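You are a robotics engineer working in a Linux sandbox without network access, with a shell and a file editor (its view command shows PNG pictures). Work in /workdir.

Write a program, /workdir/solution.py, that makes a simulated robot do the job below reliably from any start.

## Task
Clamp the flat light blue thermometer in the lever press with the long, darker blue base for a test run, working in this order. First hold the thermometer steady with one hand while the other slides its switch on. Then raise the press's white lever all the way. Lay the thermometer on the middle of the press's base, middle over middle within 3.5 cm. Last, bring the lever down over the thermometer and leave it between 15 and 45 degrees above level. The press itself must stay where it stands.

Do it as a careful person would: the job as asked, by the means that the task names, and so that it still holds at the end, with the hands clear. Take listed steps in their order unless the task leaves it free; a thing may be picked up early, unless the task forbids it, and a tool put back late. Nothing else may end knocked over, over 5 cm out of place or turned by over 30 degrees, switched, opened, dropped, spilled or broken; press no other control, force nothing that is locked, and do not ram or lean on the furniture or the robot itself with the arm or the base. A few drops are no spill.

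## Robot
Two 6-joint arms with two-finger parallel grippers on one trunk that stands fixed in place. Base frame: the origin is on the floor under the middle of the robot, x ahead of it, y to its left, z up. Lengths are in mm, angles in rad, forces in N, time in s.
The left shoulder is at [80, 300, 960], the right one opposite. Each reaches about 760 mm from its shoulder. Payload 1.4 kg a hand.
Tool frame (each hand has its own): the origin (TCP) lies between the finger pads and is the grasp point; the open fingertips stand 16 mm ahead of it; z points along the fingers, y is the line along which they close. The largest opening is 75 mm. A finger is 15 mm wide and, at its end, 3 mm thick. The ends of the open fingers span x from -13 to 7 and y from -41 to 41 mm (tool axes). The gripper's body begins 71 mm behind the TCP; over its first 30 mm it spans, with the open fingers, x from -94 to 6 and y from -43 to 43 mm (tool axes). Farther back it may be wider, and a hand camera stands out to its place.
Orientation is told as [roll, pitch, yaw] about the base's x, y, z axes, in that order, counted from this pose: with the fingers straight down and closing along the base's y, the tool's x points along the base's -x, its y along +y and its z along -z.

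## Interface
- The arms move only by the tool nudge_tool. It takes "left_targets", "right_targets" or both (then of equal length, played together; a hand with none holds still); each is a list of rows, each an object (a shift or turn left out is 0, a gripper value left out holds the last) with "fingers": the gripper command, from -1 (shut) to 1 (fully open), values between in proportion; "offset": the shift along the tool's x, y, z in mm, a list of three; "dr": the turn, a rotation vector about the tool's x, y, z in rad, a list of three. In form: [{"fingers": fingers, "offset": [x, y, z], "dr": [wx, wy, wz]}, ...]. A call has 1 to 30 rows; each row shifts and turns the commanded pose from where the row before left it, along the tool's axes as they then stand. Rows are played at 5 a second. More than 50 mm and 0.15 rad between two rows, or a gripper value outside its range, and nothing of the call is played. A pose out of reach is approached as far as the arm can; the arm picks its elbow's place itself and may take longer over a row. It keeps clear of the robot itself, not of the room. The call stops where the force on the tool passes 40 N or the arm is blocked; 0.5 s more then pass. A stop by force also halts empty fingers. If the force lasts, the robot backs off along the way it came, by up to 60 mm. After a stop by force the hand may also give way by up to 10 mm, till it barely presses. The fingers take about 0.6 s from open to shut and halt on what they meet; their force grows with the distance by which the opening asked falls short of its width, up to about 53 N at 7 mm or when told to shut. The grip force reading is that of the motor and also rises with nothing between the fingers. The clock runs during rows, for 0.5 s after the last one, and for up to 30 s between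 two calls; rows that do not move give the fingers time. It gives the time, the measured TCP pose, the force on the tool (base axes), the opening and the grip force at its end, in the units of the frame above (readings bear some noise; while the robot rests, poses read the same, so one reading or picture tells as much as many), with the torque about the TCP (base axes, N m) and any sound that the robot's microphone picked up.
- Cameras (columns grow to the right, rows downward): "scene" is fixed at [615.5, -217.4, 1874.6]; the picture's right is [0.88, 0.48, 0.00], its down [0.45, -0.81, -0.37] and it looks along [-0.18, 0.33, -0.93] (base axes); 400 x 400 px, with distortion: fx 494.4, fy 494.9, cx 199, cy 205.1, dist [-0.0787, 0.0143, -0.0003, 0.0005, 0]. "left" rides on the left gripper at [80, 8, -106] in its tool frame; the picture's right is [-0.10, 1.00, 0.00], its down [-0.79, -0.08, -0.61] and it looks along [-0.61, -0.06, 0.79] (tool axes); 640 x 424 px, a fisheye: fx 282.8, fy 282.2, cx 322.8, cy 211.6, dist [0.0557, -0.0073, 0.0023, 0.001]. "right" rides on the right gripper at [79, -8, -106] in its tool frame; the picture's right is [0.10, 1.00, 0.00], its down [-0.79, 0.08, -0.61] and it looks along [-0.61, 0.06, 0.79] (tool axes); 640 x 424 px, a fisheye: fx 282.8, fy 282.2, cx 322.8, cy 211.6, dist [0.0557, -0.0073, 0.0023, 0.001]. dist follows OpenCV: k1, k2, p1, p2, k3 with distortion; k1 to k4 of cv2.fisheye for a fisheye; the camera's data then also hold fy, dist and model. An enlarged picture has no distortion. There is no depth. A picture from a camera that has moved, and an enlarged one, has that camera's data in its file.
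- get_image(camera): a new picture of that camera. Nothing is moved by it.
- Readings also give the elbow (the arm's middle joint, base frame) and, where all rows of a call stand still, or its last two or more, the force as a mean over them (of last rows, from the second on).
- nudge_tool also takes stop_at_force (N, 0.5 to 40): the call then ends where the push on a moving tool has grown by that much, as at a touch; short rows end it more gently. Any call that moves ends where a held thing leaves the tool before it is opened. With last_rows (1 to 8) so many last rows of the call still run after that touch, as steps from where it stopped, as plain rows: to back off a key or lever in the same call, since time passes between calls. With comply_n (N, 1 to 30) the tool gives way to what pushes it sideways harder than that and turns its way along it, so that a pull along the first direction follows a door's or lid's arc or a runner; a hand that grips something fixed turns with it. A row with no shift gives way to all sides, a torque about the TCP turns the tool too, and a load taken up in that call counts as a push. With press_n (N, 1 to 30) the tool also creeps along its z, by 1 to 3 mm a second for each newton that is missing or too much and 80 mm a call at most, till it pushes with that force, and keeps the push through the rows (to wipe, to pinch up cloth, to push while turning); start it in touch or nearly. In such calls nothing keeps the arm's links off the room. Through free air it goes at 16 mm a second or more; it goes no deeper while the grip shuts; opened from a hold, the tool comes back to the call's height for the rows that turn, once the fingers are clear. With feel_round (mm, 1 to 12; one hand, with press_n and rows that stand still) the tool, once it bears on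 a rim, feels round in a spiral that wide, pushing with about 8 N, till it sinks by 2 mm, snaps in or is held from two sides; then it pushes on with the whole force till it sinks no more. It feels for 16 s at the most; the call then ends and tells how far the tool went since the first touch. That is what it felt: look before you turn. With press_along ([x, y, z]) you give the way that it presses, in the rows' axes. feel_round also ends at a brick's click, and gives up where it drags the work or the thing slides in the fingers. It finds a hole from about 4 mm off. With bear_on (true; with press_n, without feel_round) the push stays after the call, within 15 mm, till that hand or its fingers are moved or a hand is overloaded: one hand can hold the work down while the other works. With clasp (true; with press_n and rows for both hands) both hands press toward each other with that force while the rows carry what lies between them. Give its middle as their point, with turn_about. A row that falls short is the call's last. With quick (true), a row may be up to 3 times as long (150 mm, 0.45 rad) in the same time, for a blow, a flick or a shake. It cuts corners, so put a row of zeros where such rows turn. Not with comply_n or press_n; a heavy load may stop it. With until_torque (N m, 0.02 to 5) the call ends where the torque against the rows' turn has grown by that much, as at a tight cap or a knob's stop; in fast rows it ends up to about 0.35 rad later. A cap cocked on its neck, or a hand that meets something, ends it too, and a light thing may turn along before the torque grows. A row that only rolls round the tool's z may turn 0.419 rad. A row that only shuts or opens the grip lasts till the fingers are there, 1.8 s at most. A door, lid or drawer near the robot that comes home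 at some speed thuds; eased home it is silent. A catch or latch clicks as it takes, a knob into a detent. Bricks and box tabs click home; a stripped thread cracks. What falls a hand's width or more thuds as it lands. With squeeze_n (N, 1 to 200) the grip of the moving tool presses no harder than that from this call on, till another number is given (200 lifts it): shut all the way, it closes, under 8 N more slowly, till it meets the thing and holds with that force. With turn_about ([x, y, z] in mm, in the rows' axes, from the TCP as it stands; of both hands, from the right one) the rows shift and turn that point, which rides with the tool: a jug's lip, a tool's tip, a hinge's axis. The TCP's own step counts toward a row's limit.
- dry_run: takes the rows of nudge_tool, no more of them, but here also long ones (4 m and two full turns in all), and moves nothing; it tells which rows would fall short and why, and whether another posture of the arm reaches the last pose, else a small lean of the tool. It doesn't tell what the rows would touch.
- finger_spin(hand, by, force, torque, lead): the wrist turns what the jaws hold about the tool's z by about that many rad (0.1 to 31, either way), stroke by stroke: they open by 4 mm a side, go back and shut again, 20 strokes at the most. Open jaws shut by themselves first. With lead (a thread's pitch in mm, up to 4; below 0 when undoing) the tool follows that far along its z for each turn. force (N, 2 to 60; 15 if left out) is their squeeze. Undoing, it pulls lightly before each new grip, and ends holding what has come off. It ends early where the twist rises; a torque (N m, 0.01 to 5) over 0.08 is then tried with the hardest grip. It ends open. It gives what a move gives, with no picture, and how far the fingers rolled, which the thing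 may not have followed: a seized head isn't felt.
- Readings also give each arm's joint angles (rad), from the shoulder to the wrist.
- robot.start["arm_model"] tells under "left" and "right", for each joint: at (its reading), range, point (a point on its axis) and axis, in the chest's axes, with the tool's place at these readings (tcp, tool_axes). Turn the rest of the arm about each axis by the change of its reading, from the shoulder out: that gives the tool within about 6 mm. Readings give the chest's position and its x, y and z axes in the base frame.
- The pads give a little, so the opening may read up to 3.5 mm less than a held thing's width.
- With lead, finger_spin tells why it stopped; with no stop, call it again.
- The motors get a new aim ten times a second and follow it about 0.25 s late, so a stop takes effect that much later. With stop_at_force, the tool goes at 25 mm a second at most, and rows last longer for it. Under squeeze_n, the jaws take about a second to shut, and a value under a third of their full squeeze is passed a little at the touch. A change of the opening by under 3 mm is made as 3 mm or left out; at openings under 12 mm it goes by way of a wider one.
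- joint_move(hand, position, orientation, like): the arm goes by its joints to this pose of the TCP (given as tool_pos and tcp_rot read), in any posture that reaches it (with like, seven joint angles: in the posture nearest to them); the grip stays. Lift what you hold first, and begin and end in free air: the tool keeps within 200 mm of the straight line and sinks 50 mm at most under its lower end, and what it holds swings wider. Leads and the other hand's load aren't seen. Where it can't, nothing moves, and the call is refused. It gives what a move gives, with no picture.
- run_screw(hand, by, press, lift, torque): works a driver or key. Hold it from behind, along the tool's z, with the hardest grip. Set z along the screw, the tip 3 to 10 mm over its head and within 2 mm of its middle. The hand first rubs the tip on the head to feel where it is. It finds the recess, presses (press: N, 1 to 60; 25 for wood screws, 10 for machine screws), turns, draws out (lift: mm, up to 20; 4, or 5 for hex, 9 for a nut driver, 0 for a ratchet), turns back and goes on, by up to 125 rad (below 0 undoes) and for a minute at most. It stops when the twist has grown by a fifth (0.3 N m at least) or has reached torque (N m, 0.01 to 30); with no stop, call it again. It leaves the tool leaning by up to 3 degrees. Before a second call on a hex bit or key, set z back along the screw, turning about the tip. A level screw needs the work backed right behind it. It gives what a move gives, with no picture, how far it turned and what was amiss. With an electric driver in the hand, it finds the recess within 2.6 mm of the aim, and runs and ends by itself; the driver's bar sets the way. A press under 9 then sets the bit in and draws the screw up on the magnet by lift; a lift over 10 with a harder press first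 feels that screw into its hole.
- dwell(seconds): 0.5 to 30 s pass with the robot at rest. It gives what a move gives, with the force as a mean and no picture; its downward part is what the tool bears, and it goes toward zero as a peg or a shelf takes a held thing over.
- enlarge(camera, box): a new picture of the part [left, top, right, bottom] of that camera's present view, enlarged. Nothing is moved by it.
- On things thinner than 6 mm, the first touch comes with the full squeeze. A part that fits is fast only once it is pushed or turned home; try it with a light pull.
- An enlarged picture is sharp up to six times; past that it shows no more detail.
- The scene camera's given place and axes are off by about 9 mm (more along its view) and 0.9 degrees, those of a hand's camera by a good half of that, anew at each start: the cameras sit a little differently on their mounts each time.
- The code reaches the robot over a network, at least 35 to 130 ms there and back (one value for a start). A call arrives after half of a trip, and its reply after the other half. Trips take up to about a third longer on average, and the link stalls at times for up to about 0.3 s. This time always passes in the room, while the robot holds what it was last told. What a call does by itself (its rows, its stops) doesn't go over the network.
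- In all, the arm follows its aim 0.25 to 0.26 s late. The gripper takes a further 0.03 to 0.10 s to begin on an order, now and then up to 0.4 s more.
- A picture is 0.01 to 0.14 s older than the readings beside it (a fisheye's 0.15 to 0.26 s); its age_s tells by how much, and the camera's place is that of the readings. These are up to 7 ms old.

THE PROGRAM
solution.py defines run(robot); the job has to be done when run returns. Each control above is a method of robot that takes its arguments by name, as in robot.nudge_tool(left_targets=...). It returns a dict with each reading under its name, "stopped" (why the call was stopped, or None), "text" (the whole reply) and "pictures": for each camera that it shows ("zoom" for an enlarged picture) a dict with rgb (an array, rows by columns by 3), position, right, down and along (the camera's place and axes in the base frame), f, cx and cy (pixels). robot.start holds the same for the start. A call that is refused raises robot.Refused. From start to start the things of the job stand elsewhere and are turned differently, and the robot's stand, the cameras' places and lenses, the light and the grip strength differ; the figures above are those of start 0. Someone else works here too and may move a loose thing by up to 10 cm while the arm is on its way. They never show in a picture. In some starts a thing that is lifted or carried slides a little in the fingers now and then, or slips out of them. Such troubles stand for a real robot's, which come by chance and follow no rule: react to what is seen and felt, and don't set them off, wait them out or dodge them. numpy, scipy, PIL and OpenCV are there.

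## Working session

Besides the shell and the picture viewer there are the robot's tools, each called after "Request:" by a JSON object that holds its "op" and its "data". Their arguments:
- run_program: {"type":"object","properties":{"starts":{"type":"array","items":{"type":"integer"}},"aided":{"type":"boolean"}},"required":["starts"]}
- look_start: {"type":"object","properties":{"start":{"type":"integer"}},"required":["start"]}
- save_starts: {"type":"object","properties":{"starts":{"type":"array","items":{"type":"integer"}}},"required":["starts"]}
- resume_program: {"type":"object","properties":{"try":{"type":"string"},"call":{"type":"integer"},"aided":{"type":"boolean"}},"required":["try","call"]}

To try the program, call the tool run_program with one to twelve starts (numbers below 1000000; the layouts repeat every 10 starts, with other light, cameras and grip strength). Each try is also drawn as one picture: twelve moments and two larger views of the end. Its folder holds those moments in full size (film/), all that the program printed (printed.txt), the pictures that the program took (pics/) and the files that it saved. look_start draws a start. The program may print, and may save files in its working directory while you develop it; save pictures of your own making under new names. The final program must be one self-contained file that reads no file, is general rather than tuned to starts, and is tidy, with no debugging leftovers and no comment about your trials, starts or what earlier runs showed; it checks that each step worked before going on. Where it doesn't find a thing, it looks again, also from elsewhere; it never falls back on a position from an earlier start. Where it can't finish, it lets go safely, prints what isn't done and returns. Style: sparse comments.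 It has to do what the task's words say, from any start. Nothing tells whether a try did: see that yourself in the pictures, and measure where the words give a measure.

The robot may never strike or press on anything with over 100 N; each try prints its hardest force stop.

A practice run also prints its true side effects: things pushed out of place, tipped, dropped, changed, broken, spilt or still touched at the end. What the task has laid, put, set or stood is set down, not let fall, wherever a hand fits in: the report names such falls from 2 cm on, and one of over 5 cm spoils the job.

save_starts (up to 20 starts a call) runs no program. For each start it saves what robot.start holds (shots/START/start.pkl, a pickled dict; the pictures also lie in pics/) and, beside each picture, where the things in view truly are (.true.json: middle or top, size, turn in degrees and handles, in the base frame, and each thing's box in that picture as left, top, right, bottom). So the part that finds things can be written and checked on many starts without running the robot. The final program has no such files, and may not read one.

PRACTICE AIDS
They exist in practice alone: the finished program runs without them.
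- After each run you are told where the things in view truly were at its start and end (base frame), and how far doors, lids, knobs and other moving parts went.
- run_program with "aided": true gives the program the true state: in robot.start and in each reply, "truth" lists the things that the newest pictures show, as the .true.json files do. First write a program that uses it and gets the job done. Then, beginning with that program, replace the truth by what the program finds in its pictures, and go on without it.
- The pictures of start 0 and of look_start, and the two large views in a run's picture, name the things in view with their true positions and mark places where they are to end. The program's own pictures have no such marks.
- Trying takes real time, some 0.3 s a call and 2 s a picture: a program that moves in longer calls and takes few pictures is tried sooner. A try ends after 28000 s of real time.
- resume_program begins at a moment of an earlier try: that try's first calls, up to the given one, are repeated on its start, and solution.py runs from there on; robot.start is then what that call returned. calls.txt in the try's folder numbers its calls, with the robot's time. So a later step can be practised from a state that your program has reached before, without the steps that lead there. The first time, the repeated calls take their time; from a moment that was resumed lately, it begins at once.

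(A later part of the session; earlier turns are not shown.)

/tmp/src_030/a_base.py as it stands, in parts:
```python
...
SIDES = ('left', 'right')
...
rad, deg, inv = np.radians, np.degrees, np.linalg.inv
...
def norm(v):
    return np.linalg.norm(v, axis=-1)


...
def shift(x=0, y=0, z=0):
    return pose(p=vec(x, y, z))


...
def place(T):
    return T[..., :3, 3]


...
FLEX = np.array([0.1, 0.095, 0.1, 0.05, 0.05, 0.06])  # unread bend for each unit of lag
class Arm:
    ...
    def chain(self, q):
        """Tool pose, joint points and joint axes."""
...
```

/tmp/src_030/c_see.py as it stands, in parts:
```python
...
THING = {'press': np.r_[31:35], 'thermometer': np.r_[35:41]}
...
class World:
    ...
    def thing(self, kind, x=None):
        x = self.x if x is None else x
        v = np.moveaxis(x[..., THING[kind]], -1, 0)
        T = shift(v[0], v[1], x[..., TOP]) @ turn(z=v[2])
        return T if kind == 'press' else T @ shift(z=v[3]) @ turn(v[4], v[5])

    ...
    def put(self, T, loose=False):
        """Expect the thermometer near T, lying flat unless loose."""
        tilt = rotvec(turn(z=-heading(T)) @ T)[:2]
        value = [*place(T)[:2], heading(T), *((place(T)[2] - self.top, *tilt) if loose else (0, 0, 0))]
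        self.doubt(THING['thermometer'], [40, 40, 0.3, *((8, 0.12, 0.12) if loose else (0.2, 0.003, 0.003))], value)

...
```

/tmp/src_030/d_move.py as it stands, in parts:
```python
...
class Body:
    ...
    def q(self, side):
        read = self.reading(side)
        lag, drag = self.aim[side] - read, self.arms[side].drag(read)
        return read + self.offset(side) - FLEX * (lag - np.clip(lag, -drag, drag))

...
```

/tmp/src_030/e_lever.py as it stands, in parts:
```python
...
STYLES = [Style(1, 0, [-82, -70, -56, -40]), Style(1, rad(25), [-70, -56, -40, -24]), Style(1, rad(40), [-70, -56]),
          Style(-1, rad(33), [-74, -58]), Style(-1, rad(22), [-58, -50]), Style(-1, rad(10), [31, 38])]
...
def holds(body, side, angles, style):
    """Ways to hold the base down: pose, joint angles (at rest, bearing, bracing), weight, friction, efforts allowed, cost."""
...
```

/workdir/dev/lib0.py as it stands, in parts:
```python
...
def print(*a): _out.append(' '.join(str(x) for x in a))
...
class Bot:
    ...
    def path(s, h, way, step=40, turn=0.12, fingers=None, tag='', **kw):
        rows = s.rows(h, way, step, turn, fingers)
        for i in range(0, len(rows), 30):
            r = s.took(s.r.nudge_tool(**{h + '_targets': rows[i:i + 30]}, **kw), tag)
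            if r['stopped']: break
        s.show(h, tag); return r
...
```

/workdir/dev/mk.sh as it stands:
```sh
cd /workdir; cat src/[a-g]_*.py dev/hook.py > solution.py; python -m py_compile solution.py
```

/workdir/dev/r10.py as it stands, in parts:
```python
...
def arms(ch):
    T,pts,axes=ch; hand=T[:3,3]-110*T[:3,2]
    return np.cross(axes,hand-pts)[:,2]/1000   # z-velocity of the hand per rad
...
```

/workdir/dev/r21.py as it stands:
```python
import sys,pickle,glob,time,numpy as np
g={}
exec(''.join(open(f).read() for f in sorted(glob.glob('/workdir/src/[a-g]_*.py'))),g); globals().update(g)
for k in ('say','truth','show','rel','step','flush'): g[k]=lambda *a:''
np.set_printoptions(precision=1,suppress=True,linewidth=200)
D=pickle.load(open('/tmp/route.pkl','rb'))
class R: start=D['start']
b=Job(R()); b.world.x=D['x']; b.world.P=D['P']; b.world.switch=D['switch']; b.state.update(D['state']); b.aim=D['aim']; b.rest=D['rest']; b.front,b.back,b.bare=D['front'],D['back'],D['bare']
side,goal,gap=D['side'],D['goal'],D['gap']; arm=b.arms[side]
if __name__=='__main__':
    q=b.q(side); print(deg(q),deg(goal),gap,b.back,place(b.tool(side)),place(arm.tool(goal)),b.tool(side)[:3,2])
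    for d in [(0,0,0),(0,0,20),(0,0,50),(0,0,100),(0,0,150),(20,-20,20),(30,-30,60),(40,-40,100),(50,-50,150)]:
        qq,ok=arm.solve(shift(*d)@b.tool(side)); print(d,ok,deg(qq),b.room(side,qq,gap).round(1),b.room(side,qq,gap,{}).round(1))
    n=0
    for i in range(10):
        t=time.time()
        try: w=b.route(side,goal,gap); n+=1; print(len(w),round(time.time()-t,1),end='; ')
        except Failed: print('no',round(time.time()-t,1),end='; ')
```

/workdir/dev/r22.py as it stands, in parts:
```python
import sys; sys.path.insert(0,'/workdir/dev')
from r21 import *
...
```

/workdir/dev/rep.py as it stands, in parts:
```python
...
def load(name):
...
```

Request:
{"op": "run_program", "data": {"starts": [264,265,266,267,268,269], "aided": true}}

```text
start 264: the program ran to its end; ended at 471 s after 288 calls; force stops 0; side effects: none; picture: runs/031_start264/film.png
truly, at the start (base frame, mm): bath thermometer middle [505.0, -115.0, 891.0], turned -90.0 degrees; bath thermometer switch middle [470.0, -109.0, 907.0], slid to 0.0 (shut 0.0, open 13.0); pill crusher lever middle [490.0, 35.0, 926.0], turned to -0.0 degrees (shut 0.0, open 80.0); pill crusher middle [488.0, 40.0, 910.0], turned -72.0 degrees; brush cup middle [498.0, -480.0, 928.0], turned 0.0 degrees; press-on nail holder middle [628.0, 330.0, 894.0], turned -90.0 degrees; powder brush middle [470.0, -600.0, 888.0], turned 0.0 degrees; comb middle [633.0, -400.0, 883.0], turned -90.0 degrees; heated hair brush switch middle [648.0, -221.0, 916.0], slid to -0.0 (shut 0.0, open 13.0); powder brush middle [470.0, -635.0, 888.0], turned 0.0 degrees; press-on nail holder middle [683.0, 330.0, 894.0], turned -90.0 degrees; nail lamp start button middle [643.0, 465.0, 968.0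], slid to -0.0 (shut 0.0, open 3.0); heat mat middle [648.0, -130.0, 881.0], turned -90.0 degrees; heated hair brush middle [648.0, -130.0, 901.0], turned -90.0 degrees; left vanity bench cupboard door middle [387.0, 430.0, 495.0], turned to 0.0 degrees (shut 0.0, open 94.0); nail lamp middle [673.0, 510.0, 922.0], turned -90.0 degrees
truly, at the end (base frame, mm): bath thermometer middle [483.0, 54.0, 905.0], turned -82.0 degrees; bath thermometer switch middle [449.0, 43.0, 921.0], slid to 12.5 (shut 0.0, open 13.0); pill crusher lever middle [492.0, 27.0, 967.0], turned to 30.7 degrees (shut 0.0, open 80.0); pill crusher middle [488.0, 41.0, 910.0], turned -73.0 degrees; brush cup middle [498.0, -480.0, 928.0], turned 0.0 degrees; press-on nail holder middle [628.0, 330.0, 894.0], turned -90.0 degrees; powder brush middle [470.0, -600.0, 888.0], turned 0.0 degrees; heated hair brush switch middle [648.0, -221.0, 916.0], slid to -0.0 (shut 0.0, open 13.0); comb middle [633.0, -400.0, 883.0], turned -90.0 degrees; nail lamp start button middle [643.0, 465.0, 968.0], slid to -0.0 (shut 0.0, open 3.0); powder brush middle [470.0, -635.0, 888.0], turned 0.0 degrees; press-on nail holder middle [683.0, 330.0, 894.0], turned -90.0 degrees; heat mat middle [648.0, -130.0, 881.0], turned -90.0 degrees; heated hair brush middle [648.0, -130.0, 901.0], turned -90.0 degrees; nail lamp middle [673.0, 510.0, 922.0], turned -90.0 degrees
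truly, parts that move: bath thermometer switch slides from 0 (shut) to 13 (open) mm: 0 at the start, 0 to 13 on the way, 12.5 at the end; pill crusher lever turns from 0 (shut) to 80 (open) degrees: -0 at the start, -0 to 80 on the way, 30.7 at the end; heated hair brush switch slides from 0 (shut) to 13 (open) mm: -0 at the start, -0 to -0 on the way, -0 at the end; nail lamp start button slides from 0 (shut) to 3 (open) mm: -0 at the start, -0 to -0 on the way, -0 at the end; left vanity bench cupboard door turns from 0 (shut) to 94 (open) degrees: 0 at the start, 0 to 0 on the way, 0 at the end; powder compact lid turns from 0 (shut) to 125 (open) degrees: -0 at the start, -0 to -0 on the way, -0 at the end; brush washer start button slides from 0 (shut) to 3 (open) mm: -0 at the start, -0 to -0 on the way, -0 at the end; felt bit turns from 0 (shut) to 360 (open) degrees: -0 at the start, -0 to -0 on the way, -0 at the end

start 265: the program ran to its end; ended at 865 s after 508 calls; force stops 1, the hardest at 51 N; side effects: pill press was pushed out of place; picture: runs/031_start265/film.png
truly, at the start (base frame, mm): bath thermometer middle [545.0, -128.0, 891.0], turned -90.0 degrees; bath thermometer switch middle [510.0, -122.0, 907.0], slid to 0.0 (shut 0.0, open 13.0); pill crusher lever middle [541.0, 144.0, 926.0], turned to -0.0 degrees (shut 0.0, open 80.0); pill crusher middle [542.0, 139.0, 910.0], turned 104.0 degrees; brush cup middle [498.0, -480.0, 928.0], turned 0.0 degrees; press-on nail holder middle [628.0, 330.0, 894.0], turned -90.0 degrees; powder brush middle [470.0, -600.0, 888.0], turned 0.0 degrees; comb middle [633.0, -400.0, 883.0], turned -90.0 degrees; heated hair brush switch middle [648.0, -221.0, 916.0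], slid to -0.0 (shut 0.0, open 13.0); powder brush middle [470.0, -635.0, 888.0], turned 0.0 degrees; press-on nail holder middle [683.0, 330.0, 894.0], turned -90.0 degrees; heat mat middle [648.0, -130.0, 881.0], turned -90.0 degrees; nail lamp start button middle [643.0, 465.0, 968.0], slid to -0.0 (shut 0.0, open 3.0); heated hair brush middle [648.0, -130.0, 901.0], turned -90.0 degrees; left vanity bench cupboard door middle [387.0, 430.0, 495.0], turned to 0.0 degrees (shut 0.0, open 94.0); nail lamp middle [673.0, 510.0, 922.0], turned -90.0 degrees
truly, at the end (base frame, mm): bath thermometer middle [499.0, -225.0, 891.0], turned -171.0 degrees; bath thermometer switch middle [487.0, -192.0, 907.0], slid to 13.0 (shut 0.0, open 13.0); pill crusher lever middle [456.0, 376.0, 1001.0], turned to 65.9 degrees (shut 0.0, open 80.0); pill crusher middle [488.0, 339.0, 910.0], turned 130.0 degrees; brush cup middle [498.0, -480.0, 928.0], turned 0.0 degrees; heated hair brush switch middle [648.0, -221.0, 916.0], slid to -0.0 (shut 0.0, open 13.0); powder brush middle [470.0, -600.0, 888.0], turned 0.0 degrees; comb middle [633.0, -400.0, 883.0], turned -90.0 degrees; press-on nail holder middle [628.0, 330.0, 894.0], turned -90.0 degrees; nail lamp start button middle [643.0, 465.0, 968.0], slid to -0.0 (shut 0.0, open 3.0); powder brush middle [470.0, -635.0, 888.0], turned 0.0 degrees; heat mat middle [648.0, -130.0, 881.0], turned -90.0 degrees; heated hair brush middle [648.0, -130.0, 901.0], turned -90.0 degrees; press-on nail holder middle [683.0, 330.0, 894.0], turned -90.0 degrees
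truly, parts that move: bath thermometer switch slides from 0 (shut) to 13 (open) mm: 0 at the start, 0 to 13 on the way, 13 at the end; pill crusher lever turns from 0 (shut) to 80 (open) degrees: -0 at the start, -0 to 66.6 on the way, 65.9 at the end; heated hair brush switch slides from 0 (shut) to 13 (open) mm: -0 at the start, -0 to -0 on the way, -0 at the end; nail lamp start button slides from 0 (shut) to 3 (open) mm: -0 at the start, -0 to -0 on the way, -0 at the end; left vanity bench cupboard door turns from 0 (shut) to 94 (open) degrees: 0 at the start, 0 to 0 on the way, 0 at the end; powder compact lid turns from 0 (shut) to 125 (open) degrees: -0 at the start, -0 to -0 on the way, -0 at the end; make-up mirror switch slides from 0 (shut) to 13 (open) mm: 0 at the start, 0 to 0 on the way, 0 at the end; brush washer start button slides from 0 (shut) to 3 (open) mm: -0 at the start, -0 to -0 on the way, -0 at the end
Not done: raising the lever, laying the thermometer on the base, lowering the lever (the press or the grip gave way).

start 266: the program ran to its end; ended at 441 s after 260 calls; force stops 0; side effects: none; picture: runs/031_start266/film.png
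truly, at the start (base frame, mm): bath thermometer middle [535.0, -257.0, 891.0], turned -90.0 degrees; bath thermometer switch middle [500.0, -251.0, 907.0], slid to 0.0 (shut 0.0, open 13.0); pill crusher lever middle [546.0, 5.0, 926.0], turned to -0.0 degrees (shut 0.0, open 80.0); pill crusher middle [541.0, 2.0, 910.0], turned 29.0 degrees; brush cup middle [548.0, -580.0, 928.0], turned 0.0 degrees; press-on nail holder middle [678.0, 230.0, 894.0], turned -90.0 degrees; heated hair brush switch middle [698.0, -321.0, 916.0], slid to -0.0 (shut 0.0, open 13.0); heat mat middle [698.0, -230.0, 881.0], turned -90.0 degrees; nail lamp start button middle [693.0, 365.0, 968.0], slid to -0.0 (shut 0.0, open 3.0); heated hair brush middle [698.0, -230.0, 901.0], turned -90.0 degrees; left vanity bench cupboard door middle [437.0, 330.0, 495.0], turned to 0.0 degrees (shut 0.0, open 94.0); comb middle [683.0, -500.0, 883.0], turned -90.0 degrees; press-on nail holder middle [733.0, 230.0, 894.0], turned -90.0 degrees; powder brush middle [520.0, -700.0, 888.0], turned 0.0 degrees; nail lamp middle [723.0, 410.0, 922.0], turned -90.0 degrees; right vanity bench cupboard door middle [437.0, -130.0, 495.0], turned to 0.0 degrees (shut 0.0, open 94.0)
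truly, at the end (base frame, mm): bath thermometer middle [519.0, -8.0, 905.0], turned 176.0 degrees; bath thermometer switch middle [515.0, 27.0, 921.0], slid to 12.9 (shut 0.0, open 13.0); pill crusher lever middle [555.0, 8.0, 968.0], turned to 32.1 degrees (shut 0.0, open 80.0); pill crusher middle [542.0, 1.0, 910.0], turned 28.0 degrees; brush cup middle [548.0, -580.0, 928.0], turned 0.0 degrees; nail lamp start button middle [693.0, 365.0, 968.0], slid to -0.0 (shut 0.0, open 3.0); press-on nail holder middle [678.0, 230.0, 894.0], turned -90.0 degrees; heated hair brush switch middle [698.0, -321.0, 916.0], slid to -0.0 (shut 0.0, open 13.0); heated hair brush middle [698.0, -230.0, 901.0], turned -90.0 degrees; heat mat middle [698.0, -230.0, 881.0], turned -90.0 degrees
truly, parts that move: bath thermometer switch slides from 0 (shut) to 13 (open) mm: 0 at the start, 0 to 13 on the way, 12.9 at the end; pill crusher lever turns from 0 (shut) to 80 (open) degrees: -0 at the start, -0 to 80 on the way, 32.1 at the end; heated hair brush switch slides from 0 (shut) to 13 (open) mm: -0 at the start, -0 to -0 on the way, -0 at the end; nail lamp start button slides from 0 (shut) to 3 (open) mm: -0 at the start, -0 to -0 on the way, -0 at the end; left vanity bench cupboard door turns from 0 (shut) to 94 (open) degrees: 0 at the start, 0 to 0 on the way, 0 at the end; right vanity bench cupboard door turns from 0 (shut) to 94 (open) degrees: 0 at the start, 0 to 0 on the way, 0 at the end; powder compact lid turns from 0 (shut) to 125 (open) degrees: -0 at the start, -0 to -0 on the way, -0 at the end; make-up mirror switch slides from 0 (shut) to 13 (open) mm: 0 at the start, 0 to 0 on the way, 0 at the end

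start 267: the program ran to its end; ended at 650 s after 382 calls; force stops 0; side effects: none; picture: runs/031_start267/film.png
truly, at the start (base frame, mm): bath thermometer middle [545.0, -65.0, 891.0], turned -90.0 degrees; bath thermometer switch middle [510.0, -59.0, 907.0], slid to 0.0 (shut 0.0, open 13.0); pill crusher lever middle [519.0, 58.0, 926.0], turned to -0.0 degrees (shut 0.0, open 80.0); pill crusher middle [514.0, 56.0, 910.0], turned 22.0 degrees; brush cup middle [548.0, -530.0, 928.0], turned 0.0 degrees; press-on nail holder middle [678.0, 280.0, 894.0], turned -90.0 degrees; heated hair brush switch middle [698.0, -271.0, 916.0], slid to -0.0 (shut 0.0, open 13.0); powder brush middle [520.0, -650.0, 888.0], turned 0.0 degrees; comb middle [683.0, -450.0, 883.0], turned -90.0 degrees; heat mat middle [698.0, -180.0, 881.0], turned -90.0 degrees; nail lamp start button middle [693.0, 415.0, 968.0], slid to -0.0 (shut 0.0, open 3.0); heated hair brush middle [698.0, -180.0, 901.0], turned -90.0 degrees; left vanity bench cupboard door middle [437.0, 380.0, 495.0], turned to 0.0 degrees (shut 0.0, open 94.0); powder brush middle [520.0, -685.0, 888.0], turned 0.0 degrees; press-on nail holder middle [733.0, 280.0, 894.0], turned -90.0 degrees
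truly, at the end (base frame, mm): bath thermometer middle [493.0, 57.0, 905.0], turned 170.0 degrees; bath thermometer switch middle [492.0, 93.0, 921.0], slid to 12.9 (shut 0.0, open 13.0); pill crusher lever middle [530.0, 61.0, 967.0], turned to 30.9 degrees (shut 0.0, open 80.0); pill crusher middle [517.0, 56.0, 910.0], turned 21.0 degrees; brush cup middle [548.0, -530.0, 928.0], turned 0.0 degrees; heated hair brush switch middle [698.0, -271.0, 916.0], slid to -0.0 (shut 0.0, open 13.0); press-on nail holder middle [678.0, 280.0, 894.0], turned -90.0 degrees; nail lamp start button middle [693.0, 415.0, 968.0], slid to -0.0 (shut 0.0, open 3.0); heat mat middle [698.0, -180.0, 881.0], turned -90.0 degrees; heated hair brush middle [698.0, -180.0, 901.0], turned -90.0 degrees; comb middle [683.0, -450.0, 883.0], turned -90.0 degrees; powder brush middle [520.0, -650.0, 888.0], turned 0.0 degrees; press-on nail holder middle [733.0, 280.0, 894.0], turned -90.0 degrees
truly, parts that move: bath thermometer switch slides from 0 (shut) to 13 (open) mm: 0 at the start, 0 to 13 on the way, 12.9 at the end; pill crusher lever turns from 0 (shut) to 80 (open) degrees: -0 at the start, -0 to 79.4 on the way, 30.9 at the end; heated hair brush switch slides from 0 (shut) to 13 (open) mm: -0 at the start, -0 to -0 on the way, -0 at the end; nail lamp start button slides from 0 (shut) to 3 (open) mm: -0 at the start, -0 to -0 on the way, -0 at the end; left vanity bench cupboard door turns from 0 (shut) to 94 (open) degrees: 0 at the start, 0 to 0 on the way, 0 at the end; powder compact lid turns from 0 (shut) to 125 (open) degrees: -0 at the start, -0 to -0 on the way, -0 at the end; make-up mirror switch slides from 0 (shut) to 13 (open) mm: 0 at the start, 0 to 0 on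 the way, 0 at the end; felt bit turns from 0 (shut) to 360 (open) degrees: -0 at the start, -0 to -0 on the way, -0 at the end

start 268: the program ran to its end; ended at 675 s after 417 calls; force stops 0; side effects: none; picture: runs/031_start268/film.png
truly, at the start (base frame, mm): bath thermometer middle [628.0, -113.0, 891.0], turned -90.0 degrees; bath thermometer switch middle [593.0, -107.0, 907.0], slid to 0.0 (shut 0.0, open 13.0); pill crusher lever middle [614.0, 81.0, 926.0], turned to -0.0 degrees (shut 0.0, open 80.0); pill crusher middle [609.0, 78.0, 910.0], turned 35.0 degrees; brush cup middle [598.0, -530.0, 928.0], turned 0.0 degrees; press-on nail holder middle [728.0, 280.0, 894.0], turned -90.0 degrees; heated hair brush switch middle [748.0, -271.0, 916.0], slid to -0.0 (shut 0.0, open 13.0); comb middle [733.0, -450.0, 883.0], turned -90.0 degrees; heat mat middle [748.0, -180.0, 881.0], turned -90.0 degrees; nail lamp start button middle [743.0, 415.0, 968.0], slid to -0.0 (shut 0.0, open 3.0); powder brush middle [570.0, -650.0, 888.0], turned 0.0 degrees; heated hair brush middle [748.0, -180.0, 901.0], turned -90.0 degrees; press-on nail holder middle [783.0, 280.0, 894.0], turned -90.0 degrees; left vanity bench cupboard door middle [487.0, 380.0, 495.0], turned to 0.0 degrees (shut 0.0, open 94.0); powder brush middle [570.0, -685.0, 888.0], turned 0.0 degrees; nail lamp middle [773.0, 460.0, 922.0], turned -90.0 degrees
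truly, at the end (base frame, mm): bath thermometer middle [596.0, 63.0, 905.0], turned -148.0 degrees; bath thermometer switch middle [572.0, 89.0, 921.0], slid to 13.0 (shut 0.0, open 13.0); pill crusher lever middle [621.0, 79.0, 969.0], turned to 32.3 degrees (shut 0.0, open 80.0); pill crusher middle [608.0, 71.0, 910.0], turned 33.0 degrees; brush cup middle [598.0, -530.0, 928.0], turned 0.0 degrees; press-on nail holder middle [728.0, 280.0, 894.0], turned -90.0 degrees; nail lamp start button middle [743.0, 415.0, 968.0], slid to -0.0 (shut 0.0, open 3.0); heated hair brush switch middle [748.0, -271.0, 916.0], slid to -0.0 (shut 0.0, open 13.0); comb middle [733.0, -450.0, 883.0], turned -90.0 degrees; press-on nail holder middle [783.0, 280.0, 894.0], turned -90.0 degrees; heat mat middle [748.0, -180.0, 881.0], turned -90.0 degrees; heated hair brush middle [748.0, -180.0, 901.0], turned -90.0 degrees; powder brush middle [570.0, -650.0, 888.0], turned 0.0 degrees; nail lamp middle [773.0, 460.0, 922.0], turned -90.0 degrees; powder brush middle [570.0, -685.0, 888.0], turned 0.0 degrees
truly, parts that move: bath thermometer switch slides from 0 (shut) to 13 (open) mm: 0 at the start, 0 to 13 on the way, 13 at the end; pill crusher lever turns from 0 (shut) to 80 (open) degrees: -0 at the start, -0 to 80 on the way, 32.3 at the end; heated hair brush switch slides from 0 (shut) to 13 (open) mm: -0 at the start, -0 to -0 on the way, -0 at the end; nail lamp start button slides from 0 (shut) to 3 (open) mm: -0 at the start, -0 to -0 on the way, -0 at the end; left vanity bench cupboard door turns from 0 (shut) to 94 (open) degrees: 0 at the start, 0 to 0 on the way, 0 at the end; powder compact lid turns from 0 (shut) to 125 (open) degrees: -0 at the start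, -0 to -0 on the way, -0 at the end; make-up mirror switch slides from 0 (shut) to 13 (open) mm: 0 at the start, 0 to 0 on the way, 0 at the end; felt bit turns from 0 (shut) to 360 (open) degrees: -0 at the start, -0 to -0 on the way, -0 at the end

start 269: the program ran to its end; ended at 575 s after 317 calls; force stops 0; side effects: none; picture: runs/031_start269/film.png
truly, at the start (base frame, mm): bath thermometer middle [445.0, -59.0, 891.0], turned -90.0 degrees; bath thermometer switch middle [410.0, -53.0, 907.0], slid to 0.0 (shut 0.0, open 13.0); pill crusher lever middle [483.0, 103.0, 926.0], turned to -0.0 degrees (shut 0.0, open 80.0); pill crusher middle [480.0, 98.0, 910.0], turned 57.0 degrees; press-on nail holder middle [628.0, 230.0, 894.0], turned -90.0 degrees; brush cup middle [498.0, -580.0, 928.0], turned 0.0 degrees; heated hair brush switch middle [648.0, -321.0, 916.0], slid to -0.0 (shut 0.0, open 13.0); heat mat middle [648.0, -230.0, 881.0], turned -90.0 degrees; heated hair brush middle [648.0, -230.0, 901.0], turned -90.0 degrees; comb middle [633.0, -500.0, 883.0], turned -90.0 degrees; press-on nail holder middle [683.0, 230.0, 894.0], turned -90.0 degrees; nail lamp middle [673.0, 410.0, 922.0], turned -90.0 degrees; left vanity bench cupboard door middle [387.0, 330.0, 495.0], turned to 0.0 degrees (shut 0.0, open 94.0); powder brush middle [470.0, -700.0, 888.0], turned 0.0 degrees; nail polish bottle middle [646.0, 565.0, 905.0], turned -63.0 degrees; right vanity bench cupboard door middle [387.0, -130.0, 495.0], turned to 0.0 degrees (shut 0.0, open 94.0)
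truly, at the end (base frame, mm): bath thermometer middle [473.0, 92.0, 905.0], turned -133.0 degrees; bath thermometer switch middle [442.0, 111.0, 921.0], slid to 13.0 (shut 0.0, open 13.0); pill crusher lever middle [489.0, 116.0, 970.0], turned to 33.0 degrees (shut 0.0, open 80.0); pill crusher middle [480.0, 103.0, 910.0], turned 55.0 degrees; heated hair brush switch middle [648.0, -321.0, 916.0], slid to -0.0 (shut 0.0, open 13.0); press-on nail holder middle [628.0, 230.0, 894.0], turned -90.0 degrees; brush cup middle [498.0, -580.0, 928.0], turned 0.0 degrees; heated hair brush middle [648.0, -230.0, 901.0], turned -90.0 degrees; heat mat middle [648.0, -230.0, 881.0], turned -90.0 degrees; comb middle [633.0, -500.0, 883.0], turned -90.0 degrees; press-on nail holder middle [683.0, 230.0, 894.0], turned -90.0 degrees; nail lamp middle [673.0, 410.0, 922.0], turned -90.0 degrees; felt bit middle [748.0, -260.0, 893.0], turned to -0.0 degrees (shut 0.0, open 360.0); nail polish cap middle [646.0, 565.0, 936.0], turned -63.0 degrees; nail polish bottle middle [646.0, 565.0, 905.0], turned -63.0 degrees; powder brush middle [470.0, -700.0, 888.0], turned 0.0 degrees
truly, parts that move: bath thermometer switch slides from 0 (shut) to 13 (open) mm: 0 at the start, 0 to 13 on the way, 13 at the end; pill crusher lever turns from 0 (shut) to 80 (open) degrees: -0 at the start, -0 to 80 on the way, 33 at the end; heated hair brush switch slides from 0 (shut) to 13 (open) mm: -0 at the start, -0 to -0 on the way, -0 at the end; left vanity bench cupboard door turns from 0 (shut) to 94 (open) degrees: 0 at the start, 0 to 0 on the way, 0 at the end; right vanity bench cupboard door turns from 0 (shut) to 94 (open) degrees: 0 at the start, 0 to 0 on the way, 0 at the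 end; powder compact lid turns from 0 (shut) to 125 (open) degrees: -0 at the start, -0 to -0 on the way, -0 at the end; make-up mirror switch slides from 0 (shut) to 13 (open) mm: 0 at the start, 0 to 0 on the way, 0 at the end; brush washer start button slides from 0 (shut) to 3 (open) mm: -0 at the start, -0 to -0 on the way, -0 at the end
```

```bash
cd /workdir && sh dev/mk.sh; grep -h DROP runs/031_*/out.txt | cut -c1-90; grep -E "^STROKE|^  n[0-9]|END|hold|grip|FAILED|!!|miss" runs/031_start265/out.txt | sed 's/|T th.*sw13.0//' | cut -c1-185 | sed -n 1,44p
```

```text
DROP 74 |T th 421 -14 902 y-89 t12 sw13.0 pr 488 40 910 y-73 t0 L79.9
DROP 76 |T th 499 -82 903 y-180 t11 sw12.9 pr 542 1 910 y28 t0 L79.9
DROP 77 |T th 497 -31 900 y163 t9 sw13.0 pr 514 57 910 y21 t0 L79.4
DROP 69 |T th 577 18 905 y-134 t0 sw13.0 pr 613 77 910 y34 t0 L79.9
DROP 42 |T th 472 59 905 y-111 t0 sw13.0 pr 479 102 910 y55 t0 L80.0
STROKE 0.05 [10l l12 h12 a3.1 s19 W16- sl25] [30r l20 h12 a2.2 s8 W20- sl0] [80r l20 h12 a2.4 s8 W16+ sl0] gz [ 0.5 -0.6 -0.6] hz [-0.6 -0.4 -0.7]
  hold [-26.5  12.1  14.9 -23.5  10.5  17.5] [0.3, -0.4, 15.6]  pr 542 139 910 y104 t0 L-0.0
  grip 23.5  pr 542 139 910 y104 t0 L0.1
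  n14 0:2 0:3 -0:5 -0:6 -0:8 -1:11 -1:12 -1:14 -1:16 most 16 astray [-3.9 -1.1] drift [ 0.4  0.5 -0.9] rot [ 0.7  3.5 -0.6] ft [20. 17.] tilt 0 dL 2
FAILED the lever did not give  pr 543 139 910 y104 t0 L0.5
STROKE 0.57 [20l l10 h10 a4.3 s15 W16- sl25] [80r l23 h12 a3.8 s2 W16+ sl0] gz [ 0.5 -0.8 -0.4] hz [-0.4 -0.7 -0.5]
  hold [-25.2  19.   13.8 -23.3  18.6  16.6] [1.0, -1.2, 16.9]  pr 543 139 910 y104 t0 L0.5
  grip 20.5  pr 543 139 910 y104 t0 L0.4
  n5 -0:10 -0:10 -0:11 -0:12 -0:13 most 13 astray [-2.7  1.6] drift [ 0.2 -1.3  0.4] rot [ 0.8  3.2 -0.3] ft [17. 16.] tilt 0 dL 1
FAILED the lever did not give  pr 543 139 910 y104 t0 L0.5
STROKE 0.51 [20r l15 h16 a3.0 s2 W20- sl25] [40r l20 h14 a3.8 s3 W16+ sl0] [80r l20 h12 a2.4 s17 W16+ sl0] gz [-0.5 -0.2 -0.8] hz [-0.2 -0.8 -0.5]
  hold [-23.3  13.3  13.4 -19.5  13.3  15.8] [-3.6, -4.0, 20.4]  pr 543 139 910 y104 t0 L0.5
  grip 23.5  pr 543 139 910 y105 t0 L0.1
  n13 -1:10 -1:11 0:12 1:14 2:16 4:16 11:15 15:14 20:14 most 18 astray [ 4.6 -7.7] drift [1.8 1.6 0.8] rot [-0.9  2.1  1.2] ft [24. 21.] tilt 1 dL 2
  END 22.22  pr 542 138 910 y104 t0 L21.9
STROKE 22.22 [41r l15 h14 a4.6 s20 W20- sl25] [80r l23 h12 a2.7 s3 W16+ sl0] gz [-0.3 -0.2 -0.9] hz [-0.2 -0.8 -0.5]
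  hold [-23.5  13.6  14.5 -19.9  14.9  14.3] [-1.2, -2.2, 20.2]  pr 542 138 910 y104 t0 L21.9
  grip 23.8  pr 542 138 910 y104 t0 L21.6
  n11 21:8 21:10 21:11 21:12 22:15 24:16 28:16 33:15 41:13 most 19 astray [ 7.3 -7. ] drift [0.9 0.8 0.7] rot [-1.   2.3  1.7] ft [30. 21.] tilt 1 dL 1
  END 42.27  pr 542 138 910 y104 t0 L42.0
STROKE 42.27 [80r l22 h12 a2.7 s5 W16+ sl0] gz [-0.3 -0.5 -0.8] hz [ 0.2 -0.6 -0.8]
  hold [-80.1  10.2  15.2 -78.7  10.3  18.4] [-0.7, -0.3, 16.5]  pr 543 139 910 y105 t0 L41.9
  grip 24.3  pr 543 139 910 y105 t0 L41.7
  !! 255 ['stopped in row 4 (right hand): the force on the tool passed its limit at 51 N (the readings are from after the stop); the commanded pose is now the measured one']
  n11 42:7 42:9 42:11 41:12 42:15 44:17 50:16 54:14 62:13 most 24 astray [ 7.9 -1.2] drift [-7.  -3.6 -1.9] rot [0.6 2.1 1.3] ft [19. 18.] tilt 0 dL -4
FAILED the arms were stopped at the lever  pr 552 179 910 y110 t0 L60.3
STROKE 60.67 [80r l28 h10 a2.3 s37 W14+ sl0] gz [-0.3 -0.5 -0.8] hz [ 0.3 -0.5 -0.8]
  hold [-55.4  15.1  12.8 -55.1  15.6  15.6] [2.6, 2.3, 15.6]  pr 552 179 910 y110 t0 L60.3
  grip 24.3  pr 552 179 910 y110 t0 L60.2
  n10 61:7 61:8 61:10 63:12 66:11 70:10 73:10 76:10 82:9 most 12 astray [13.4  2.7] drift [-2.7 -2.9 -0.8] rot [-0.7 -2.9 -1.8] ft [15. 18.] tilt 0 dL -15
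  END 66.42  pr 539 221 910 y115 t0 L66.1
STROKE 66.42 [80r l28 h8 a2.9 s40 W12+ sl0] gz [ 0.  -0.7 -0.7] hz [ 0.2 -0.6 -0.8]
  hold [-82.6  19.2  13.  -81.4  19.8  14.5] [2.7, 3.4, 13.1]  pr 539 221 910 y115 t0 L66.1
  grip 23.2  pr 539 221 910 y115 t0 L66.0
  n6 66:5 67:7 67:9 68:9 71:9 79:9 most 29 astray [ 11.6 -13.1] drift [-19.4   3.8 -15.1] rot [-3.1 -7.7 -0.4] ft [12. 14.] tilt 0 dL -13
FAILED the press or the grip gave way  pr 535 272 910 y121 t0 L66.6
STROKE 66.85 [80r l28 h4 a1.6 s126 W12- sl40] gz [ 0.3  0.  -1. ] hz [ 0.2 -0.8 -0.5]
  hold [-69.9   5.2  18.9 -69.1   7.5  16.3] [-6.3, -5.5, 12.7]  pr 535 272 910 y121 t0 L66.6
  grip 21.9  pr 534 272 910 y121 t0 L66.5
  n5 67:3 68:4 68:6 68:8 68:10 most 29 astray [ 3.3 -0.9] drift [ 9.3  3.1 -0.4] rot [-0.4  0.9  0.5] ft [16. 14.] tilt 0 dL -1
  !! 366 ['left hand out of reach, approached as far as the arm can: row 4 (row 4: joint 4 at its end (1 is at the shoulder); short by 8.0 mm and 0.0 rad)']
FAILED the press or the grip gave way  pr 526 281 910 y121 t0 L66.5
STROKE 67.31 [80r l28 h4 a2.4 s84 W12- sl25] gz [ 0.3 -0.2 -0.9] hz [ 0.2 -0.8 -0.5]
  hold [-23.1  20.   14.5 -21.9  20.1  17.4] [2.5, 2.9, 13.3]  pr 526 281 910 y121 t0 L66.5
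```

```bash
cd /workdir && cat > dev/r23.py <<'E'
import sys,pickle,numpy as np
np.set_printoptions(precision=1,suppress=True,linewidth=220)
L=pickle.load(open(f'/workdir/runs/{sys.argv[1]}/log.pkl','rb')); a,b=map(int,sys.argv[2].split('-')); i=-1
for k,kw,rep in L:
    if k=='see':
        if a<=i<=b and kw[0]=='step': s=kw[1]; print('      eff %.1f ang %.1f astray %.1f %.1f drift'%(s[0],s[2],s[3],s[4]),np.array(s[5:8]))
        continue
    i+=1
    if a<=i<=b and 'left_tool_pos' in rep:
        T={t['name']:t for t in rep.get('truth') or []}; p=T.get('pill crusher',{})
        n=len(kw.get('left_targets') or kw.get('right_targets') or [])
        print(i,k[:5],n,'L',np.array(rep['left_tool_pos']).round(),np.array(rep['left_ft_force']).round(),'R',np.array(rep['right_tool_pos']).round(),np.array(rep['right_ft_force']).round(),p.get('centre'),p.get('yaw'),p.get('tilt'),T.get('pill crusher lever',{}).get('now'))
E
python dev/r23.py 031_start265 247-258
```

```text
247 nudge 2 L [ 569.  109. 1021.] [ 11. -12.  -9.] R [548.  55. 908.] [-4.  4. 15.] [543.0, 140.0, 910.0] 105.0 0 41.9
      eff 12.2 ang 41.4 astray 2.4 -0.1 drift [ 0.7  0.2 -0.6]
248 nudge 2 L [ 569.  110. 1022.] [  1.  -9. -14.] R [549.  54. 908.] [-5.  5. 15.] [543.0, 140.0, 910.0] 105.0 0 42.0
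      eff 13.8 ang 41.3 astray 3.1 0.1 drift [ 0.9  0.  -0.3]
249 nudge 2 L [ 569.  111. 1023.] [ -4.  -9. -15.] R [549.  54. 908.] [-5.  7. 15.] [543.0, 140.0, 910.0] 105.0 0 42.2
      eff 15.4 ang 41.6 astray 3.8 -0.1 drift [ 0.8 -0.1 -0.7]
250 nudge 2 L [ 571.  118. 1027.] [ 12. -12.  -9.] R [552.  50. 906.] [-1. 10. 15.] [546.0, 144.0, 910.0] 106.0 0 44.0
      eff 17.0 ang 44.5 astray 6.5 -1.2 drift [-4.5 -2.3 -1.9]
251 nudge 3 L [ 569.  127. 1036.] [ 10. -12.  -7.] R [552.  50. 907.] [-3.  8. 16.] [546.0, 144.0, 910.0] 106.0 0 48.7
      eff 15.6 ang 49.6 astray 5.5 -0.4 drift [-4.5 -2.5 -1.7]
252 nudge 3 L [ 568.  136. 1042.] [  8. -12.  -6.] R [552.  50. 906.] [-2.  7. 16.] [546.0, 144.0, 910.0] 106.0 0 52.8
      eff 14.2 ang 53.9 astray 5.3 0.1 drift [-4.6 -2.5 -1.8]
253 nudge 3 L [ 567.  143. 1047.] [  8. -12.  -5.] R [552.  50. 907.] [-2.  8. 15.] [546.0, 145.0, 910.0] 106.0 0 55.9
      eff 13.5 ang 57.4 astray 4.8 0.7 drift [-4.5 -2.6 -1.7]
254 nudge 3 L [ 566.  155. 1051.] [ 11. -11.  -4.] R [554.  48. 908.] [-3.  7. 16.] [546.0, 152.0, 910.0] 106.0 0 58.5
      eff 13.5 ang 62.1 astray 7.9 1.0 drift [-7.  -3.6 -0.8]
255 nudge 4 L [ 570.  180. 1052.] [-1.  0.  1.] R [556.  37. 903.] [2. 0. 1.] [552.0, 179.0, 910.0] 110.0 0 60.3
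256 nudge 4 L [ 570.  179. 1052.] [-0.  2.  2.] R [552.  35. 898.] [-3. -2. 10.] [552.0, 179.0, 910.0] 110.0 0 60.3
257 joint 0 L [ 570.  180. 1052.] [-0.  0. -0.] R [552.  35. 899.] [ 4.  2. 10.] [552.0, 179.0, 910.0] 110.0 0 60.3
258 nudge 4 L [ 570.  180. 1052.] [-0. -0. -0.] R [552.  35. 899.] [ 4.  2. 10.] [552.0, 179.0, 910.0] 110.0 0 60.3
```

```bash
cd /workdir && cat runs/0*/out.txt | grep -o "stopped in row[^(]*([^)]*): [^(;]*" | sed 's/row [0-9]*/row/; s/[0-9]* N/N/' | sort | uniq -c; grep -h -B0 "blocked" runs/0*/out.txt | head -2 | cut -c1-260; cat > dev/r24.py <<'E'
import sys; sys.path.insert(0,'/workdir/dev')
from r21 import *
L={0:(572,123,-22),1:(572,193,-64),2:(489,163,134),3:(555,36,13),4:(488,40,-72),5:(542,139,104),6:(541,2,29),7:(514,56,22),8:(609,78,35),9:(480,98,57)}
w=b.world; w.put(shift(480,-250,w.top))
def setl(k):
    x,y,a=L[k]; w.x[THING['press']]=[x,y,rad(a),rad(60)]; b.back=max(x+abs(100*np.cos(rad(a)))+abs(40*np.sin(rad(a))),590)+15
if __name__=='__main__':
  for k in (5,2,8):
    setl(k); press=w.thing('press')
    for side in SIDES:
        arm=b.arms[side]; T,q,W,fr,eff,tight=holds(b,side,rad(np.array([60,70,80.])),STYLES[0])
        for i in np.argsort(-eff.min(1)-0.01*W)[:3]:
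            lead=(q[i,2]-q[i,0])/(1+FLEX); A,pts,axes=arm.chain(q[i,0])
            way=[norm((l[:,None]*np.cross(axes,place(A)-pts)).sum(0)) for l in (q[i,1:]-q[i,0])/(1+FLEX)]; sw=[deg(norm((l[:,None]*axes).sum(0))) for l in (q[i,1:]-q[i,0])/(1+FLEX)]
            print(k,side[0],place(T[i]).round(),'z',T[i][:3,2],'W',W[i],fr[i],eff[i],'q',deg(q[i,0]).round(),'lead',deg(lead).round(),'way',np.round(way),'sw',np.round(sw))
E
OMP_NUM_THREADS=1 python dev/r24.py
```

```text
      1 stopped in row (left hand): the arm was blocked
      7 stopped in row (left hand): the arm was blocked 
      9 stopped in row (right hand): the arm was blocked 
      2 stopped in row (right hand): the force on the tool changed by as much as was asked
      7 stopped in row (right hand): the force on the tool passed its limit at N 
      3 stopped in row (right hand): the held thing left the tool
  14.4 l N30        p[444.9  79.4 915.1] e[161.  -90.  136.3] a[-26.3 -39.    1.3] F[-2.3  1.8  4.6] g0.0 42.3 stopped in row 16 (left hand): the arm was blocked (hand on something outside); the commanded pose is now the measured one
--
5 l [-81.   8.  31.] z [-0.3 -0.3 -0.9] W 28.0 0.55 [22. 22. 20.] q [-28.  53.  31.  71.   1.  33.] lead [-5. 10.  5. -4. 15. -3.] way [168. 152.] sw [28. 21.]
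5 l [-69.   8.  31.] z [-0.3 -0.3 -0.9] W 28.0 0.55 [22. 22. 20.] q [-27.  50.  37.  68.   2.  33.] lead [-5. 10.  5. -3. 15. -3.] way [167. 150.] sw [28. 21.]
5 l [-55.   8.  31.] z [-0.3 -0.3 -0.9] W 28.0 0.55 [22. 22. 20.] q [-26.  47.  42.  66.   2.  35.] lead [-5. 10.  5. -3. 16. -3.] way [165. 148.] sw [28. 21.]
5 r [-89.  20.  31.] z [-0.2 -0.6 -0.8] W 18.0 0.55 [14. 14. 14.] q [ 47.  60.  29.  63.  27. -74.] lead [-4.  8.  5. 16. -1.  2.] way [140. 160.] sw [23. 28.]
5 r [-43.  26.  30.] z [ 0.3 -0.5 -0.8] W 16.0 0.55 [12. 12. 12.] q [ 42.  56.  30.  56.  -1. -32.] lead [-3.  7.  5. 17.  7. -0.] way [138. 172.] sw [23. 30.]
5 r [-70.  26.  30.] z [ 0.3 -0.5 -0.8] W 16.0 0.55 [12. 12. 12.] q [ 41.  54.  33.  61.  -2. -63.] lead [-3.  7.  5. 16.  6.  2.] way [131. 164.] sw [22. 29.]
2 l [-81.   4.  30.] z [-0.2 -0.  -1. ] W 28.0 0.55 [22. 22. 20.] q [-27.  51.  35.  85.   1.  94.] lead [ -2.   9.   4. -14.  12.   2.] way [143. 119.] sw [24. 13.]
2 l [-69.   4.  30.] z [-0.2 -0.  -1. ] W 28.0 0.55 [22. 22. 20.] q [-26.  47.  42.  81.   1.  94.] lead [ -2.   9.   3. -14.  12.   2.] way [140. 116.] sw [24. 13.]
2 l [-55.   4.  30.] z [-0.2 -0.  -1. ] W 28.0 0.55 [22. 22. 20.] q [-26.  43.  49.  78.   1.  95.] lead [ -2.   9.   3. -14.  12.   2.] way [137. 111.] sw [24. 13.]
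2 r [-85.  27.  29.] z [-0.  -0.5 -0.8] W 18.0 0.55 [14. 14. 14.] q [ 43.  51.  43.  55.  -0. -91.] lead [-4.  8.  5. 14.  7.  2.] way [163. 172.] sw [27. 28.]
2 r [-82.  26.  30.] z [-0.  -0.6 -0.8] W 18.0 0.55 [14. 14. 14.] q [ 41.  54.  33.  54.  -2. -32.] lead [-4.  8.  5. 12.  9. -1.] way [154. 166.] sw [25. 27.]
2 r [-56.  27.  30.] z [-0.  -0.6 -0.8] W 18.0 0.55 [14. 14. 14.] q [42. 56. 30. 56. -1. -2.] lead [-4.  8.  5. 12. 11. -3.] way [149. 166.] sw [25. 27.]
8 l [-88.  29.  31.] z [-0.3 -0.5 -0.8] W 26.0 0.55 [20. 18. 18.] q [-15.  55.  37.  73.  35. -49.] lead [-5. 10.  7. 16. -8.  3.] way [153. 167.] sw [25. 32.]
8 l [-89.  20.  31.] z [-0.2 -0.6 -0.8] W 22.0 0.55 [18. 16. 16.] q [-16.  44.  58.  53.  30. -68.] lead [-4.  8.  6. 19. -3.  3.] way [147. 174.] sw [25. 33.]
8 l [-64.  18.  31.] z [-0.1 -0.5 -0.8] W 22.0 0.55 [18. 16. 16.] q [-15.  52.  40.  68.  26. -65.] lead [-4.  9.  6. 17. -3.  2.] way [140. 167.] sw [24. 32.]
8 r [-91. -24.  31.] z [ 0.4 -0.4 -0.8] W 18.0 0.55 [14. 14. 14.] q [ 44.  58.  32.  65.  30. -68.] lead [-0.  8.  6. 19. -9.  3.] way [130. 169.] sw [21. 32.]
8 r [-91.  24.  31.] z [ 0.4  0.4 -0.8] W 18.0 0.55 [14. 14. 14.] q [ 25.  59.  30.  67. -30.  67.] lead [ 0.  8.  6. 19. 10. -3.] way [129. 167.] sw [21. 32.]
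8 r [-86. -14.  31.] z [ 0.5  0.  -0.8] W 16.0 0.55 [12. 12. 12.] q [ 35.  54.  31.  63.   0. -30.] lead [-0.  7.  5. 21. -1.  2.] way [117. 174.] sw [20. 34.]
```

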